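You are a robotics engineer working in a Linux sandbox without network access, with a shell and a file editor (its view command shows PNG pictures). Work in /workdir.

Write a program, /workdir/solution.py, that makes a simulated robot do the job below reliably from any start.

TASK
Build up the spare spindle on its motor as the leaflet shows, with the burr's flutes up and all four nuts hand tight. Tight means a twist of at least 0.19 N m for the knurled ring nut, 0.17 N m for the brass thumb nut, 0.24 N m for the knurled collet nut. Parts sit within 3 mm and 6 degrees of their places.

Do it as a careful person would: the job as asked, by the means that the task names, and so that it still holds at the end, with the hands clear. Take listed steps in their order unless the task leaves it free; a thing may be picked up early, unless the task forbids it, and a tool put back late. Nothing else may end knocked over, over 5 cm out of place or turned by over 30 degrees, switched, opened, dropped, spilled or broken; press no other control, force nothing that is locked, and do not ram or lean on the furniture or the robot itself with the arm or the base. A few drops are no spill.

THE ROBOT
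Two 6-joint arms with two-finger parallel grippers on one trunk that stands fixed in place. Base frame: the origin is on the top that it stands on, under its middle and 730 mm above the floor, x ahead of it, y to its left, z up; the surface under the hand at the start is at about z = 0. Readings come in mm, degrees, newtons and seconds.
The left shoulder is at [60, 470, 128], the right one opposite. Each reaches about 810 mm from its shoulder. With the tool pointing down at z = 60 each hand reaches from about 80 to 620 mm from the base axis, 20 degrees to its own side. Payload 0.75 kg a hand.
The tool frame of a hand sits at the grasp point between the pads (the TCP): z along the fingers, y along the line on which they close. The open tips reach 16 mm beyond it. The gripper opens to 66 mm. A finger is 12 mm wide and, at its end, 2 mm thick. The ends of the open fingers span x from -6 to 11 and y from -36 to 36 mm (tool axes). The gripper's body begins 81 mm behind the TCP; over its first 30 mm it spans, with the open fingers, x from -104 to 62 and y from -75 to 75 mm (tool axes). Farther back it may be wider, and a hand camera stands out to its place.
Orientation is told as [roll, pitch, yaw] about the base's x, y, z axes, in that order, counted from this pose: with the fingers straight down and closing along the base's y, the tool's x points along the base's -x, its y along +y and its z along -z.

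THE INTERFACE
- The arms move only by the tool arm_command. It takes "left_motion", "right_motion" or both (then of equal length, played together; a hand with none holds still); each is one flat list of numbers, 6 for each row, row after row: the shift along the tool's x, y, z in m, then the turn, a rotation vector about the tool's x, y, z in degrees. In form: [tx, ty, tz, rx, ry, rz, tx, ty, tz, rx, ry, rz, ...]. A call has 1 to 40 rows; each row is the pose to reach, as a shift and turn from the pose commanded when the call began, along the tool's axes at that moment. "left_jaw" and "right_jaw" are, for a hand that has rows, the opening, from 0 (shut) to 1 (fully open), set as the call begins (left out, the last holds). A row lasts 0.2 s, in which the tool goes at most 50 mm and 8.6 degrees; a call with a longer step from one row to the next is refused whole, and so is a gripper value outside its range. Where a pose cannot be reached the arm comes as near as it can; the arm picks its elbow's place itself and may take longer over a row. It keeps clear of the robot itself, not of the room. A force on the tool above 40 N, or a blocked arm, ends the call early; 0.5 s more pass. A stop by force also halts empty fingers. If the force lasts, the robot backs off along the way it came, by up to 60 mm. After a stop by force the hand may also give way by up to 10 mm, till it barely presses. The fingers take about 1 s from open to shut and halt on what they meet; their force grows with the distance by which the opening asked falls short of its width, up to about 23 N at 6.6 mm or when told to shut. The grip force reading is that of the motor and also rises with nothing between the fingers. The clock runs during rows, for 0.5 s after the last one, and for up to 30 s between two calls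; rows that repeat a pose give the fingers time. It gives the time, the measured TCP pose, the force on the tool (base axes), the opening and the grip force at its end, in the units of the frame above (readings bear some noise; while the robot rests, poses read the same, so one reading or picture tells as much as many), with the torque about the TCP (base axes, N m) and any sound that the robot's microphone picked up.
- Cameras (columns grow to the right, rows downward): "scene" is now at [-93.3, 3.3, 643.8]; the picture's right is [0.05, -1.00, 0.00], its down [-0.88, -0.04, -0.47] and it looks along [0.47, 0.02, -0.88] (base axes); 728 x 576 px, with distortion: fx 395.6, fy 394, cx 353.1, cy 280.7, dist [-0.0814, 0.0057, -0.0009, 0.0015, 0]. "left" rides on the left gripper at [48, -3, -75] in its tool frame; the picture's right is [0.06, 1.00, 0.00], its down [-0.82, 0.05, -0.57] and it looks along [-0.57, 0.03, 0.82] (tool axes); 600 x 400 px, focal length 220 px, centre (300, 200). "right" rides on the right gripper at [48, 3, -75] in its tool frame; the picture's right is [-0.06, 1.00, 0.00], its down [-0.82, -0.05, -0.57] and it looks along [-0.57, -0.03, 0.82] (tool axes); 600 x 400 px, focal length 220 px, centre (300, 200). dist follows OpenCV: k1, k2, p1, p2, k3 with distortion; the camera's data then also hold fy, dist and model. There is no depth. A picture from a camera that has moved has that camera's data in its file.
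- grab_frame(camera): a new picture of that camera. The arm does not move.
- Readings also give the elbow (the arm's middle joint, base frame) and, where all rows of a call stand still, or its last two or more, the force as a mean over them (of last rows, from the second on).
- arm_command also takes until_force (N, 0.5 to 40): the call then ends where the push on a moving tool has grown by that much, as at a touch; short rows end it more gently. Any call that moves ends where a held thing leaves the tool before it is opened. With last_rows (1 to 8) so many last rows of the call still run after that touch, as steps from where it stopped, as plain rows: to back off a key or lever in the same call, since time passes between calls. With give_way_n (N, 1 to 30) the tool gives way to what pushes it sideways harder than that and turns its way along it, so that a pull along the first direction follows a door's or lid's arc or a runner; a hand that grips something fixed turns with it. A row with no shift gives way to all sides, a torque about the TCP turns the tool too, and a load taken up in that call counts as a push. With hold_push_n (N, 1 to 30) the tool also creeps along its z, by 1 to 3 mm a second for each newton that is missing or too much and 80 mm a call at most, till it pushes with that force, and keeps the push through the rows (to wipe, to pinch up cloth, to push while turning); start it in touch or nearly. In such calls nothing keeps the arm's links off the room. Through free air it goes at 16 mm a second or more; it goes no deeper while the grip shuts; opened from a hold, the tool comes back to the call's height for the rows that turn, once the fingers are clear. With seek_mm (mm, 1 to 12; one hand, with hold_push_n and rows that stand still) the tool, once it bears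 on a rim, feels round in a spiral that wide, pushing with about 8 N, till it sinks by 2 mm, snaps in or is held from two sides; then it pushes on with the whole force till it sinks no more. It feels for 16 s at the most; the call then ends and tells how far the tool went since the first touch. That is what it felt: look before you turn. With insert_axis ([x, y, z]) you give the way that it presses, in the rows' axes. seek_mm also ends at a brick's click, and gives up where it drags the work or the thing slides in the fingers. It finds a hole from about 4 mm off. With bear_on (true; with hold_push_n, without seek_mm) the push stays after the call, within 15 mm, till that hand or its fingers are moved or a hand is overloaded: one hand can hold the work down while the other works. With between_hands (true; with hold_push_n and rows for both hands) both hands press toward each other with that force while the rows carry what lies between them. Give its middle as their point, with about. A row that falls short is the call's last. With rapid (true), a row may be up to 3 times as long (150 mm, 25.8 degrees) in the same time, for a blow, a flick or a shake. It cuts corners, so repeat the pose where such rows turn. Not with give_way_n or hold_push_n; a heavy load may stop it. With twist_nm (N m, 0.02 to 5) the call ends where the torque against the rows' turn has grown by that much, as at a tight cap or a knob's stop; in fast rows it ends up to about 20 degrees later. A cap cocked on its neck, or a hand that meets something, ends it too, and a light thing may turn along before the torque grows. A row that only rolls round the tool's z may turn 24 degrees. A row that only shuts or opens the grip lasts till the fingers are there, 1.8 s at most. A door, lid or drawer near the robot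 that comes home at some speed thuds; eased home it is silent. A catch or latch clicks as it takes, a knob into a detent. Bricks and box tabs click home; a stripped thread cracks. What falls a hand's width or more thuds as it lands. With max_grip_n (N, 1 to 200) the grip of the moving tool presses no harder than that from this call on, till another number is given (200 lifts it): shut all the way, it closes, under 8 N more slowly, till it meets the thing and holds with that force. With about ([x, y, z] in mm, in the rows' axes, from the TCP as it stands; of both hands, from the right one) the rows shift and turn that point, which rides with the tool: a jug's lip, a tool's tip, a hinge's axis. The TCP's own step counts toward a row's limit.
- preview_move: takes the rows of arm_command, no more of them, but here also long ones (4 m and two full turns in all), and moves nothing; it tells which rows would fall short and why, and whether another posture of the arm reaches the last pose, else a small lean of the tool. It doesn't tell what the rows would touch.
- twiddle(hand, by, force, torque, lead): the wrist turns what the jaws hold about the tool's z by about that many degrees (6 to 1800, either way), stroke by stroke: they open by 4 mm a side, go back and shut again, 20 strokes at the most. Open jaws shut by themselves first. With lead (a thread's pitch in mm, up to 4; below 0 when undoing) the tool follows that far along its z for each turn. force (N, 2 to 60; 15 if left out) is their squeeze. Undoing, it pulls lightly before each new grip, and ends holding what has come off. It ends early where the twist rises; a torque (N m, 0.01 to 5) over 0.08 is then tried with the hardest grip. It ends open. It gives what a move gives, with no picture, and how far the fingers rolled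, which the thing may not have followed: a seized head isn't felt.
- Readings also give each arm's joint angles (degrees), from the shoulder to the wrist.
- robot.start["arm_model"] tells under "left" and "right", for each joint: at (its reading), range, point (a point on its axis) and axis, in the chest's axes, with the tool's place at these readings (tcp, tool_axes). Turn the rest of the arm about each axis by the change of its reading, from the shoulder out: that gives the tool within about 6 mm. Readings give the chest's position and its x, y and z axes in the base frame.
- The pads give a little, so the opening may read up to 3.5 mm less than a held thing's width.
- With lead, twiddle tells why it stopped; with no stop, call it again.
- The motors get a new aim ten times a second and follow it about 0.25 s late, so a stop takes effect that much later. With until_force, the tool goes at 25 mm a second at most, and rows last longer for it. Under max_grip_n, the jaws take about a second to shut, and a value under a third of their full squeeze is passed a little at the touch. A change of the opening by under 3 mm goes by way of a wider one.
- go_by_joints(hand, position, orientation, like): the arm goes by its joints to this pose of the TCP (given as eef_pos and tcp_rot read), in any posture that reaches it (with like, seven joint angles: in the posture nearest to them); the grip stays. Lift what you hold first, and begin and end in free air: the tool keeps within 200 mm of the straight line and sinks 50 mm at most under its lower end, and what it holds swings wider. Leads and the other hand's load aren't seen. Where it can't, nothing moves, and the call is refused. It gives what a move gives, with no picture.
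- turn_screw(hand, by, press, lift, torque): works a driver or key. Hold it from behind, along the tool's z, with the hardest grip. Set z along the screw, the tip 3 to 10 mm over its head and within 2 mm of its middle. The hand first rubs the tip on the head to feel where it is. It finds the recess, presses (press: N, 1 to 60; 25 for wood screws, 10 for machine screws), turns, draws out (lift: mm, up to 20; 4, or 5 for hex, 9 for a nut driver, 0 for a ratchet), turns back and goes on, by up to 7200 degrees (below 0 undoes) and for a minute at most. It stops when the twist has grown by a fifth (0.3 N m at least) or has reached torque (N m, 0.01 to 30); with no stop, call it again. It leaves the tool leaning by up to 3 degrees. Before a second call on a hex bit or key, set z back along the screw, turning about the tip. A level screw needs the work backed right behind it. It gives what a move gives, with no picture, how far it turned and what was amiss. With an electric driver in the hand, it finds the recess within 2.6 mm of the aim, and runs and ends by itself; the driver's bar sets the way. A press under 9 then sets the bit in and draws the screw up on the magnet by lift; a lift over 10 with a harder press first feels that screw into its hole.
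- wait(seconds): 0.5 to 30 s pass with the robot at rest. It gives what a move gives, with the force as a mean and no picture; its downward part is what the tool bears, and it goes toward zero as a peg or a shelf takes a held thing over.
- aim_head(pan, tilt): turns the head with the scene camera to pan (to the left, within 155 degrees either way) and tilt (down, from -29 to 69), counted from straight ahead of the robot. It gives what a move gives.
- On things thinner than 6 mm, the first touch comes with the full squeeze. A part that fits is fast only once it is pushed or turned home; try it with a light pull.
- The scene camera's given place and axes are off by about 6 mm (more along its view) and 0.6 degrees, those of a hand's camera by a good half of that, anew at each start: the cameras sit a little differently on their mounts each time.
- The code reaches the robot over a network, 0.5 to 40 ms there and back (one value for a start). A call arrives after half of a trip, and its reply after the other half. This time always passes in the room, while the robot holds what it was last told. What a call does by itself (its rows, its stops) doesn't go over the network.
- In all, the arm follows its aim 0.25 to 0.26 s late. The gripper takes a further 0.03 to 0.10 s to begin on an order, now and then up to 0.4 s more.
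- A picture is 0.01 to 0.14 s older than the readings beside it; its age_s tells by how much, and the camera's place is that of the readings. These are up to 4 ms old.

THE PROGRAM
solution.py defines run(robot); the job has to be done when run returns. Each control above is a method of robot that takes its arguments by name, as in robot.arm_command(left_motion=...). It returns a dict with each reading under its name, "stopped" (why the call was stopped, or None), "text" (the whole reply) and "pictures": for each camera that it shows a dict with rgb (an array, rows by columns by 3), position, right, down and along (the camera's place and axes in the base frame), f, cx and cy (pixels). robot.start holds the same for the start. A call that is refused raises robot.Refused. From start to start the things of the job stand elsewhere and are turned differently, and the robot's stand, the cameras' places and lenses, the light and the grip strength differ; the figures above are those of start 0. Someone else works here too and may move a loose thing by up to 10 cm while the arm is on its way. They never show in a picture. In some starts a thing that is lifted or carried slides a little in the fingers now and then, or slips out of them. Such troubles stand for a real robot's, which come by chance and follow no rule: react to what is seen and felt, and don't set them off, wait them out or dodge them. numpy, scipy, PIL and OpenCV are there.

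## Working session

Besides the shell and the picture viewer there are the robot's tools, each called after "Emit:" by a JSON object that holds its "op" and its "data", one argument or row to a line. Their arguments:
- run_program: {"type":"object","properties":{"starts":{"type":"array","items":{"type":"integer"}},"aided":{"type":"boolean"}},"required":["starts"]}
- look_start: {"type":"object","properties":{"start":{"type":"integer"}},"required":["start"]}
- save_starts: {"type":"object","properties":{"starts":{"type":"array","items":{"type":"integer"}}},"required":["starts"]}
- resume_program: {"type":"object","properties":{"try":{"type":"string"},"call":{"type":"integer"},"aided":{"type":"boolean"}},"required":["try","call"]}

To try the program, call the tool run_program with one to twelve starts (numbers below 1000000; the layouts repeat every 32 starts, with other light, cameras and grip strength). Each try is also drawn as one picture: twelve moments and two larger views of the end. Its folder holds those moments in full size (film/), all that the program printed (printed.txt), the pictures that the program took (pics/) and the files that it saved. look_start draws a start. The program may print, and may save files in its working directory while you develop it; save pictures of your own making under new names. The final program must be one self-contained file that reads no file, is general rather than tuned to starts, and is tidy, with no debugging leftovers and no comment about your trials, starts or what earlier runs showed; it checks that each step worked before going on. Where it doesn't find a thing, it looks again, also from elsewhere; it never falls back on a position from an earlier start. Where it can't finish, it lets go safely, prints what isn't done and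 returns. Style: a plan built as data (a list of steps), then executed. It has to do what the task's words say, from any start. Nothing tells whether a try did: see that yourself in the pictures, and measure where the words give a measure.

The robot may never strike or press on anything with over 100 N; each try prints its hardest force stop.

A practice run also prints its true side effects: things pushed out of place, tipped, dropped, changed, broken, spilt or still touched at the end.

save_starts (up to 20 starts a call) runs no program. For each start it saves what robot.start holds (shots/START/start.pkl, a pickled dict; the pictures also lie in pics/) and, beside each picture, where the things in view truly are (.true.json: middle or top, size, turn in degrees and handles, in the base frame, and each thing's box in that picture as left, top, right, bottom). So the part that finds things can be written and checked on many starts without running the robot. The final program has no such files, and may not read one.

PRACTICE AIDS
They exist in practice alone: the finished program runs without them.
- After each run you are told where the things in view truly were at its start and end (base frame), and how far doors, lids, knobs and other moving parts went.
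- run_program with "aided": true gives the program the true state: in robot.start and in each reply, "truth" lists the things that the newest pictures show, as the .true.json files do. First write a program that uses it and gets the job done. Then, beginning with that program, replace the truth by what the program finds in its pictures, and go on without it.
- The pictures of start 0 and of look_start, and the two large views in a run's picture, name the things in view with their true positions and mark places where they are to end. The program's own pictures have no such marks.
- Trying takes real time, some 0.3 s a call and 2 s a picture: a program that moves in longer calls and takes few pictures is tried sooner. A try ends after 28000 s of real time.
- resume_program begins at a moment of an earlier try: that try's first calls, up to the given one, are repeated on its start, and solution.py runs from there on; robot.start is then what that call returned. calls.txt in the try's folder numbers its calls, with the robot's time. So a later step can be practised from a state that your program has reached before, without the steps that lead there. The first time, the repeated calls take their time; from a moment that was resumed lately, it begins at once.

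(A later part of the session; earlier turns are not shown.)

```bash
cd /workdir; ls; ls dev; wc -l dev/*.py
```

```text
__pycache__
dev
mont.py
pics
runs
shots
solution.py
start0
tab.py
tab2.py
__pycache__
a_geom.py
b_shape.py
c_view.py
d_arm.py
data.py
devtools.py
e_parts.py
edit.py
exp_seq.py
f_plan.py
findtest.py
fittest.py
g_find.py
h_grip.py
i_bench.py
j_work.py
k_main.py
kin0.py
layouts
old
plantest.py
poses.pkl
replay.py
resid.py
shapefit.py
truth.py
    99 dev/a_geom.py
   206 dev/b_shape.py
   177 dev/c_view.py
   343 dev/d_arm.py
    10 dev/data.py
    84 dev/devtools.py
   110 dev/e_parts.py
    14 dev/edit.py
    70 dev/exp_seq.py
   124 dev/f_plan.py
    20 dev/findtest.py
    15 dev/fittest.py
   227 dev/g_find.py
   192 dev/h_grip.py
   175 dev/i_bench.py
   334 dev/j_work.py
    41 dev/k_main.py
    77 dev/kin0.py
    41 dev/plantest.py
    17 dev/replay.py
    22 dev/resid.py
    51 dev/shapefit.py
     8 dev/truth.py
  2457 total
```

```bash
cd /workdir/dev; cat a_geom.py b_shape.py c_view.py
```

```text
"""Builds up the spare spindle on its motor, step by step as the leaflet shows.

Every part is known by its shape. It is found in the pictures, fitted edge by edge,
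picked up, measured again in the fingers and led to its place by eye and by feel.
Lengths are in mm and angles in degrees; a pose is a 4 x 4 matrix.
"""
import contextlib
import functools
import itertools
import math
from dataclasses import dataclass, field

import cv2
import numpy as np
from scipy.spatial.transform import Rotation

# ---------------------------------------------------------------- poses

UP = np.array([0.0, 0.0, 1.0])
DOWN = np.diag([-1.0, 1.0, -1.0])
HANDS = ("left", "right")
norm = np.linalg.norm


def turn(vector):
    return cv2.Rodrigues(np.radians(np.asarray(vector, float)))[0]


def rx(angle):
    return turn((angle, 0, 0))


def ry(angle):
    return turn((0, angle, 0))


def rz(angle):
    return turn((0, 0, angle))


def rotvec(R):
    return Rotation.from_matrix(R[:3, :3]).as_rotvec(degrees=True)


def pose(R=np.eye(3), p=(0, 0, 0)):
    T = np.eye(4)
    T[:3, :3], T[:3, 3] = R, p
    return T


def shift(x=0.0, y=0.0, z=0.0):
    return pose(p=(x, y, z))


def inv(T):
    return pose(T[:3, :3].T, -T[:3, :3].T @ T[:3, 3])


def carry(T, points):
    return np.asarray(points, float) @ T[:3, :3].T + T[:3, 3]


def nudged(T, step):
    """T shifted by step[:3] and turned by step[3:], along its own axes."""
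    return T @ pose(turn(step[3:]), step[:3])


def between(A, B):
    """The step that nudges A into B."""
    D = inv(A) @ B
    return np.r_[D[:3, 3], rotvec(D)]


def unit(v):
    return v / np.maximum(norm(v, axis=-1, keepdims=True), 1e-9)


def angle(a, b):
    return float(np.degrees(np.arccos(np.clip(unit(a) @ unit(b), -1, 1))))


def swing(a, b):
    """The least rotation that turns direction a into b."""
    axis = np.cross(a, b)
    if norm(axis) < 1e-9:
        axis = np.cross(a, (1.0, 0.3, 0.1))
    return turn(unit(axis) * angle(a, b))


def heading(v):
    return float(np.degrees(np.arctan2(v[1], v[0])))


def level(degrees):
    return rz(degrees)[:, 0]


def wrap(degrees, period=360.0):
    return (degrees + period / 2) % period - period / 2
from a_geom import *

# ---------------------------------------------------------------- shapes

QUARTER_TURN = rz(-90)
SLABS = np.array([[1, 0], [0, 1], [0.5 ** 0.5, 0.5 ** 0.5], [0.5 ** 0.5, -0.5 ** 0.5]])


@functools.cache
def round_about(core, radius, step):
    """Points of a rectangle, and normals that lead from them to evenly spread points of its swollen outline."""
    count = max(2, round(np.pi * radius / 2 / step))
    turned = (np.arange(4 * count) + 0.5) * np.pi / 2 / count
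    out = np.c_[np.cos(turned), np.sin(turned), 0 * turned]
    base = np.sign(out) * (*core, 0)
    for k, side in itertools.product((0, 1), (-1, 1)):
        count = round(2 * core[k] / step)
        way = np.tile(side * np.eye(3)[1 - k], (count, 1))
        along = np.outer((np.arange(count) + 0.5) * 2 / max(count, 1) - 1, core[k] * np.eye(3)[k])
        base, out = np.r_[base, along + way * core[1 - k]], np.r_[out, way]
    return base, out


@dataclass
class Solid:
    """An upright piece: a rectangle of half sides `core`, swollen by `r` (`r_top` at its top)."""
    z0: float
    z1: float
    r: float
    core: tuple = (0.0, 0.0)
    at: tuple = (0.0, 0.0)
    r_top: float = None
    holes: tuple = ()        # (x, y, radius), open at the top
    holes_below: tuple = None
    lines: tuple = ()        # (z, radius) of painted rings
    rims: tuple = (True, True)
    bevel: float = 0.0       # by which the lower edges seem to stand above the foot

    def __post_init__(self):
        self.r_top = self.r if self.r_top is None else self.r_top
        self.holes_below = self.holes if self.holes_below is None else self.holes_below

    def outline(self, r, z, step):
        """Points round the piece at height z, and the outward normal at each."""
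        base, out = round_about(self.core, self.r, step)
        return base + r * out + (*self.at, z), out

    def edges(self, eye, step):
        """(points, tangents) of the rims and flanks that face the eye."""
        found = []
        slope = (self.r_top - self.r) / (self.z1 - self.z0)
        faces = ((self.z0, self.r, -1, self.holes_below), (self.z1, self.r_top, 1, self.holes))
        for (z, r, way, holes), sharp in zip(faces, self.rims):
            facing = (eye[2] - z) * way > 0
            if sharp:
                p, out = self.outline(r, z + self.bevel * (way < 0), step)
                keep = facing | (((eye - p) * (out - slope * UP)).sum(1) > 0)
                found.append((p[keep], out[keep] @ QUARTER_TURN))
            rings = [(*self.at, radius) for height, radius in self.lines if height == z and facing]
            for x, y, radius in list(holes) + rings:
                p, out = Solid(0, 1, radius, at=(x, y)).outline(radius, z + self.bevel * (way < 0), step * 0.7)
                found.append((p, out @ QUARTER_TURN))
        n = max(1, round((self.z1 - self.z0) / step))
        rise = (np.arange(n) + 0.5) / n * (self.z1 - self.z0)
        for corner in itertools.product((-1, 1), repeat=2) if any(self.core) else [(0, 0)]:
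            centre = np.multiply(corner, self.core) + self.at
            to_eye = eye[:2] - centre
            cosine = (self.r + slope * (eye[2] - self.z0)) / max(norm(to_eye), 1e-6)
            for side in (-1, 1) if abs(cosine) < 0.97 else ():
                out = level(heading(to_eye) + side * np.degrees(np.arccos(cosine)))
                if (out[:2] * corner >= 0).all():
                    along = UP + slope * out
                    found.append((np.r_[centre, self.z0] + self.r * out + rise[:, None] * along, np.tile(along, (n, 1))))
        return found

    def hull(self):
        """Points enough to draw the piece's silhouette."""
        step = max(4.0, max(*self.core, self.z1 - self.z0) / 8)
        return np.concatenate([self.outline(self.r + t * (self.r_top - self.r), self.z0 + t * (self.z1 - self.z0), step)[0]
                               for t in np.linspace(0, 1, 2 + int((self.z1 - self.z0) / 40))])

    def hides(self, points, eye, skin=0.2):
        """Which of the points this piece hides from the eye."""
        p = points - (*self.at, 0)
        d = eye - points
        d[np.abs(d) < 1e-9] = 1e-9
        r = min(self.r, self.r_top) - skin
        ends = np.array([(self.z0 + skin - p[:, 2]) / d[:, 2], (self.z1 - skin - p[:, 2]) / d[:, 2]])
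        near, far = np.maximum(ends.min(0), 0), np.minimum(ends.max(0), 1)
        if any(self.core):
            half = np.abs(SLABS) @ self.core + r * np.abs(SLABS).max(1)
            off, rate = p[:, :2] @ SLABS.T, d[:, :2] @ SLABS.T + 1e-12
            mid, span = -off / rate, half / np.abs(rate)
            near, far = np.maximum(near, (mid - span).max(1)), np.minimum(far, (mid + span).min(1))
        else:
            a, b = (d[:, :2] ** 2).sum(1), (p[:, :2] * d[:, :2]).sum(1)
            span = np.sqrt(np.maximum(b * b - a * ((p[:, :2] ** 2).sum(1) - r * r), 0))
            near, far = np.maximum(near, (-b - span) / a), np.minimum(far, (-b + span) / a)
        hidden = far > near + 1e-6
        for (x, y, above), (_, _, below) in zip(self.holes, self.holes_below):
            ends = points + np.array([near, far])[:, :, None] * d
            bore = np.where(ends[..., 2] > (self.z0 + self.z1) / 2, above, below) + skin
            hidden &= (np.hypot(ends[..., 0] - x, ends[..., 1] - y) > bore).any(0)
        return hidden

    def skin(self, step):
        """Points spread over the flank and the two faces, with their normals."""
        found = []
        for t in np.linspace(0, 1, max(2, round((self.z1 - self.z0) / step) + 1)):
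            found.append(self.outline(self.r + t * (self.r_top - self.r), self.z0 + t * (self.z1 - self.z0), step))
        half = np.add(self.core, max(self.r, self.r_top))
        xy = np.array(list(itertools.product(*(np.linspace(-h, h, max(3, round(2 * h / step) + 1)) for h in half)))) + self.at
        for z, r, way, holes in ((self.z0, self.r, -1, self.holes_below), (self.z1, self.r_top, 1, self.holes)):
            keep = norm(np.maximum(np.abs(xy - self.at) - self.core, 0), axis=1) < r
            for x, y, radius in holes:
                keep &= norm(xy - (x, y), axis=1) > radius
            found.append((np.c_[xy[keep], np.full(keep.sum(), z)], np.tile(way * UP, (keep.sum(), 1))))
        return tuple(np.concatenate(part) for part in zip(*found))


class Shape:
    """A rigid body made of solids."""

    def __init__(self, *solids):
        self.solids = solids
        corners = np.array([(*(np.add(s.at, way * np.add(s.core, max(s.r, s.r_top)))), z)
                            for s in solids for way, z in ((-1, s.z0), (1, s.z1))])
        self.low, self.high = corners.min(0), corners.max(0)
        self.middle, self.radius = (self.low + self.high) / 2, norm(self.high - self.low) / 2

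    @functools.cache
    def skin(self, step):
        return tuple(np.concatenate(part) for part in zip(*(solid.skin(step) for solid in self.solids)))

    def cloud(self):
        return Cloud(self.skin(4)[0])

    def hides(self, points, eye):
        return np.any([solid.hides(points, eye) for solid in self.solids], axis=0)

    def edges(self, eye, step):
        """Points and tangents of the edges that show from the eye."""
        found = [edge for solid in self.solids for edge in solid.edges(eye, step)]
        points, tangents = (np.concatenate(part) for part in zip(*found))
        keep = ~self.hides(points, eye)
        return points[keep], tangents[keep]


@dataclass(eq=False)
class Body:
    """A shape at its place."""
    shape: Shape
    T: np.ndarray

    @property
    def middle(self):
        return carry(self.T, self.shape.middle)

    def hides(self, points, eye):
        rays, to_middle = eye - points, self.middle - points
        along = np.clip((rays * to_middle).sum(1) / (rays ** 2).sum(1), 0, 1)
        near = norm(to_middle - along[:, None] * rays, axis=1) < self.shape.radius
        if near.any():
            near[near] = self.shape.hides(carry(inv(self.T), points[near]), carry(inv(self.T), eye))
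        return near


class Cloud:
    """Points in small bunches, so that those far from anything are passed over at once."""

    def __init__(self, points, size=16):
        bunches = [points]
        while len(bunches[0]) > size:
            bunches = [half for bunch in bunches
                       for half in np.array_split(bunch[np.argsort(bunch[:, np.ptp(bunch, axis=0).argmax()])], 2)]
        self.bunches = np.array([bunch[np.arange(size) % len(bunch)] for bunch in bunches])
        self.middles = self.bunches.mean(1)
        self.radii = norm(self.bunches - self.middles[:, None], axis=2).max(1)


class Obstacles:
    """The solids of some bodies, for asking how near things come to them."""

    def __init__(self, bodies):
        pairs = [(body, solid) for body in bodies for solid in body.shape.solids]
        self.into = np.array([inv(body.T @ shift(*s.at, (s.z0 + s.z1) / 2))[:3] for body, s in pairs])
        self.sizes = np.array([(*s.core, (s.z1 - s.z0) / 2, max(s.r, s.r_top)) for _, s in pairs])

    @staticmethod
    def outside(into, sizes, points):
        x, y, z = np.moveaxis(np.abs(into[:, :, :3] @ np.swapaxes(points, -1, -2) + into[:, :, 3:]) - sizes[:, :3, None], 1, 0)
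        side = np.sqrt(np.maximum(x, 0) ** 2 + np.maximum(y, 0) ** 2) + np.minimum(np.maximum(x, y), 0) - sizes[:, 3:]
        return np.sqrt(np.maximum(side, 0) ** 2 + np.maximum(z, 0) ** 2) + np.minimum(np.maximum(side, z), 0)

    def distance(self, points):
        """How far each point is from the nearest solid (negative inside)."""
        return self.outside(self.into, self.sizes, points).min(0)

    def room(self, cloud, T, within=12.0):
        """How near a cloud at the pose T comes; more than `within` is not worked out."""
        into = self.into @ T
        rough = self.outside(into, self.sizes, cloud.middles)
        solids, bunches = np.nonzero(rough - cloud.radii < min(within, (rough + cloud.radii).min()))
        return self.outside(into[solids], self.sizes[solids], cloud.bunches[bunches]).min(initial=within)
from b_shape import *

# ---------------------------------------------------------------- pictures


class View:
    """One picture, and where its camera stood."""

    def __init__(self, picture, camera):
        self.f, self.centre = picture["f"], np.array([picture["cx"], picture["cy"]]) - 0.5
        self.camera = camera
        rgb = np.ascontiguousarray(picture["rgb"][:, :, :3])
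        if picture.get("dist") is not None:
            given, plain = (np.array([[self.f, 0, self.centre[0]], [0, fy, self.centre[1]], [0, 0, 1]])
                            for fy in (picture.get("fy", self.f), self.f))
            rgb = cv2.undistort(rgb, given, np.array(picture["dist"], float), None, plain)
        self.rgb = rgb
        self.soft = cv2.GaussianBlur(rgb.astype(np.float32), (0, 0), 0.6)
        self.size = np.array(rgb.shape[1::-1])
        self.open = np.pad(np.ones(self.size[::-1] - 8, np.uint8), 4)

    @property
    def eye(self):
        return self.camera[:3, 3]

    def project(self, points):
        q = carry(inv(self.camera), points)
        return np.where(q[..., 2:] > 5, q[..., :2] / np.maximum(q[..., 2:], 5) * self.f + self.centre, -1e4)

    def rays(self, uv):
        uv = (np.asarray(uv, float) - self.centre) / self.f
        return np.concatenate([uv, np.ones_like(uv[..., :1])], -1) @ self.camera[:3, :3].T

    def on_level(self, uv, z):
        rays = self.rays(uv)
        return self.eye + rays * (z - self.eye[2]) / np.minimum(rays[..., 2:], -1e-6)

    def read(self, image, uv):
        u, v = (np.clip(uv[..., k] + 0.5, 0, self.size[k] - 1).astype(np.int32) for k in (0, 1))
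        return image[v, u]

    def outline(self, points, grow=0):
        """A mask of the hull of the points."""
        uv, mask = self.project(points), np.zeros_like(self.open)
        uv = np.clip(uv[uv[:, 0] > -1e4], -9000, 9000)
        if len(uv) > 2:
            hull = cv2.convexHull(uv.round().astype(np.int32))
            cv2.fillConvexPoly(mask, hull, 1)
            cv2.polylines(mask, [hull], True, 1, 2 * grow + 1)
        return mask

    def shows(self, points, covers=()):
        seen = self.read(self.open, self.project(points)) > 0
        for body in covers:
            if seen.any():
                seen[seen] = ~body.hides(points[seen], self.eye)
        return seen

    def discount(self, bodies):
        """Masks the edges of these bodies, so that they do not pass for those of other things."""
        lines = np.zeros_like(self.open)
        for body in bodies:
            for uv in self.project(carry(body.T, self.trace(body, bodies, 1.5)[0])):
                cv2.circle(lines, uv.round().astype(int).tolist(), 2, 1, -1)
        self.open = self.open & (1 - lines)
        self.__dict__.pop("grain", None)

    def grain(self):
        """At each pixel a vector: its length tells how clear the edge is, its angle is twice the edge's."""
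        light = np.log(cv2.GaussianBlur(self.soft, (0, 0), 0.7) + 25)
        plain = light.mean(2, keepdims=True)
        light = 0.6 * plain + 4 * (light - plain)
        gx, gy = (cv2.Sobel(light, -1, k, 1 - k, scale=1 / 8) for k in (1, 0))
        xx, yy, xy = (cv2.transform(a * b, np.ones((1, 3))) for a, b in ((gx, gx), (gy, gy), (gx, gy)))
        scale = self.open / (xx + yy + 0.05 ** 2)
        return cv2.GaussianBlur(cv2.merge([(xx - yy) * scale, 2 * xy * scale]), (0, 0), 1.0)

    def tones(self):
        """The picture with changes of hue, which shadows do not make, brought out."""
        light = np.log(self.soft + 25)
        return 0.8 * self.soft.mean(2, keepdims=True) + 400 * (light - light.mean(2, keepdims=True))

    def trace(self, body, covers=(), spacing=3.0):
        """The body's edges that this picture should show, in the body's frame."""
        eye = carry(inv(body.T), self.eye)
        step = 1.2 ** round(math.log(max(spacing * norm(eye - body.shape.middle) / self.f, 1.0), 1.2))
        points, tangents = body.shape.edges(eye, step)
        keep = self.shows(carry(body.T, points), covers)
        return points[keep], tangents[keep]

    def linearise(self, T, points, tangents):
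        """Pixels and normals of edge points, and how the pixels move as the body is nudged."""
        X = inv(self.camera) @ T
        q = carry(X, points)
        depth = np.maximum(q[:, 2:], 5)
        flat = q[:, :2] / depth
        by_shift = (X[None, :2, :3] - flat[:, :, None] * X[2, :3]) * (self.f / depth)[:, :, None]
        by_turn = np.radians(np.cross(points[:, None], by_shift))
        along = unit((by_shift * tangents[:, None]).sum(2))
        return flat * self.f + self.centre, along[:, ::-1] * (1, -1), np.concatenate([by_shift, by_turn], 2)

    def nearest_edges(self, uv, normals, reach):
        """For each pixel the way along its normal to an edge, and how clear that edge is."""
        s = np.arange(-reach - 1, reach + 1.01, 0.5)
        at = (uv[:, None] + s[None, :, None] * normals[:, None]).astype(np.float32)
        colours = cv2.remap(self.tones, at, None, cv2.INTER_CUBIC, borderMode=cv2.BORDER_REPLICATE)
        slope = norm(colours[:, 2:] - colours[:, :-2], axis=2)
        peak = (slope[:, 1:-1] >= slope[:, 2:]) & (slope[:, 1:-1] > slope[:, :-2])
        merit = peak * np.minimum(slope[:, 1:-1], 25) * np.exp(-(s[2:-2] / reach) ** 2)
        i, k = np.arange(len(uv)), merit.argmax(1) + 1
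        before, top, after = slope[i, k - 1], slope[i, k], slope[i, k + 1]
        way = s[k + 1] + 0.25 * (before - after) / np.minimum(before - 2 * top + after, -1e-6)
        return np.clip(way, -reach, reach), np.clip((top - 2) / 8, 0, 1) * (merit.max(1) > 0)


def edge_scores(body, views, steps, covers=(), spacing=4.0):
    """For each nudge of the body, how much edge lies under its edges; and how many points were tried."""
    scores, count = np.zeros(len(steps)), 0
    for view in views:
        points, tangents = view.trace(body, covers, spacing)
        uv, normals, moves = view.linearise(body.T, points, tangents)
        twice = np.c_[normals[:, 0] ** 2 - normals[:, 1] ** 2, 2 * normals[:, 0] * normals[:, 1]].astype(np.float32)
        if len(points):
            moved = cv2.gemm(steps.astype(np.float32), moves.reshape(-1, 6).T.astype(np.float32), 1, None, 0)
            found = cv2.remap(view.grain, moved.reshape(len(steps), -1, 2) + uv.astype(np.float32), None, cv2.INTER_NEAREST)
            scores += np.einsum("mnk,nk->m", found, twice)
        count += len(points)
    return scores, count


@dataclass
class Fit:
    T: np.ndarray
    sharpness: np.ndarray     # inverse covariance that the edges alone give
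    share: float              # of the edge points that were found
    count: int


def fit(body, views, spread, covers=(), reaches=(4, 3, 2, 1.5), start=None, spacing=3.0):
    """Lays the body's edges on those of the pictures; `spread` is the covariance of body.T."""
    T, belief = body.T if start is None else start, np.linalg.inv(spread)
    for index, reach in enumerate(reaches):
        if index in (0, len(reaches) - 2):
            traces = [(view, *view.trace(Body(body.shape, T), covers, spacing)) for view in views]
        rows = []
        for view, points, tangents in traces:
            if len(points):
                uv, normals, moves = view.linearise(T, points, tangents)
                rows.append(((moves * normals[:, :, None]).sum(1), *view.nearest_edges(uv, normals, reach)))
        if not rows:
            return Fit(T, np.zeros((6, 6)), 0.0, 0)
        J, way, clear = (np.concatenate(part) for part in zip(*rows))
        step, pull = np.zeros(6), belief @ between(T, body.T)
        for _ in range(5):
            weight = clear / (1 + ((way - J @ step) / (0.2 + reach / 4)) ** 2) ** 2
            sharpness = J.T @ (J * weight[:, None])
            step = np.linalg.solve(sharpness + belief, J.T @ (weight * way) + pull)
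        T = nudged(T, step)
    return Fit(T, sharpness, float(np.mean(clear * (np.abs(way - J @ step) < 0.7))), len(way))


def scatter(spread, count):
    """Nudges drawn from a covariance, the same ones at each call."""
    return np.random.default_rng(0).multivariate_normal(np.zeros(6), spread, count, method="eigh")


def spread_of(*sigmas):
    return np.diag(np.square(np.array(sigmas, float)))


def spread_about(spread, T):
    """A covariance of nudges of the pose T, told as nudges of the frame that T is given in."""
    R = T[:3, :3]
    A = np.block([[R, np.radians(np.cross(T[:3, 3], R.T).T)], [np.zeros((3, 3)), R]])
    return A @ spread @ A.T
```

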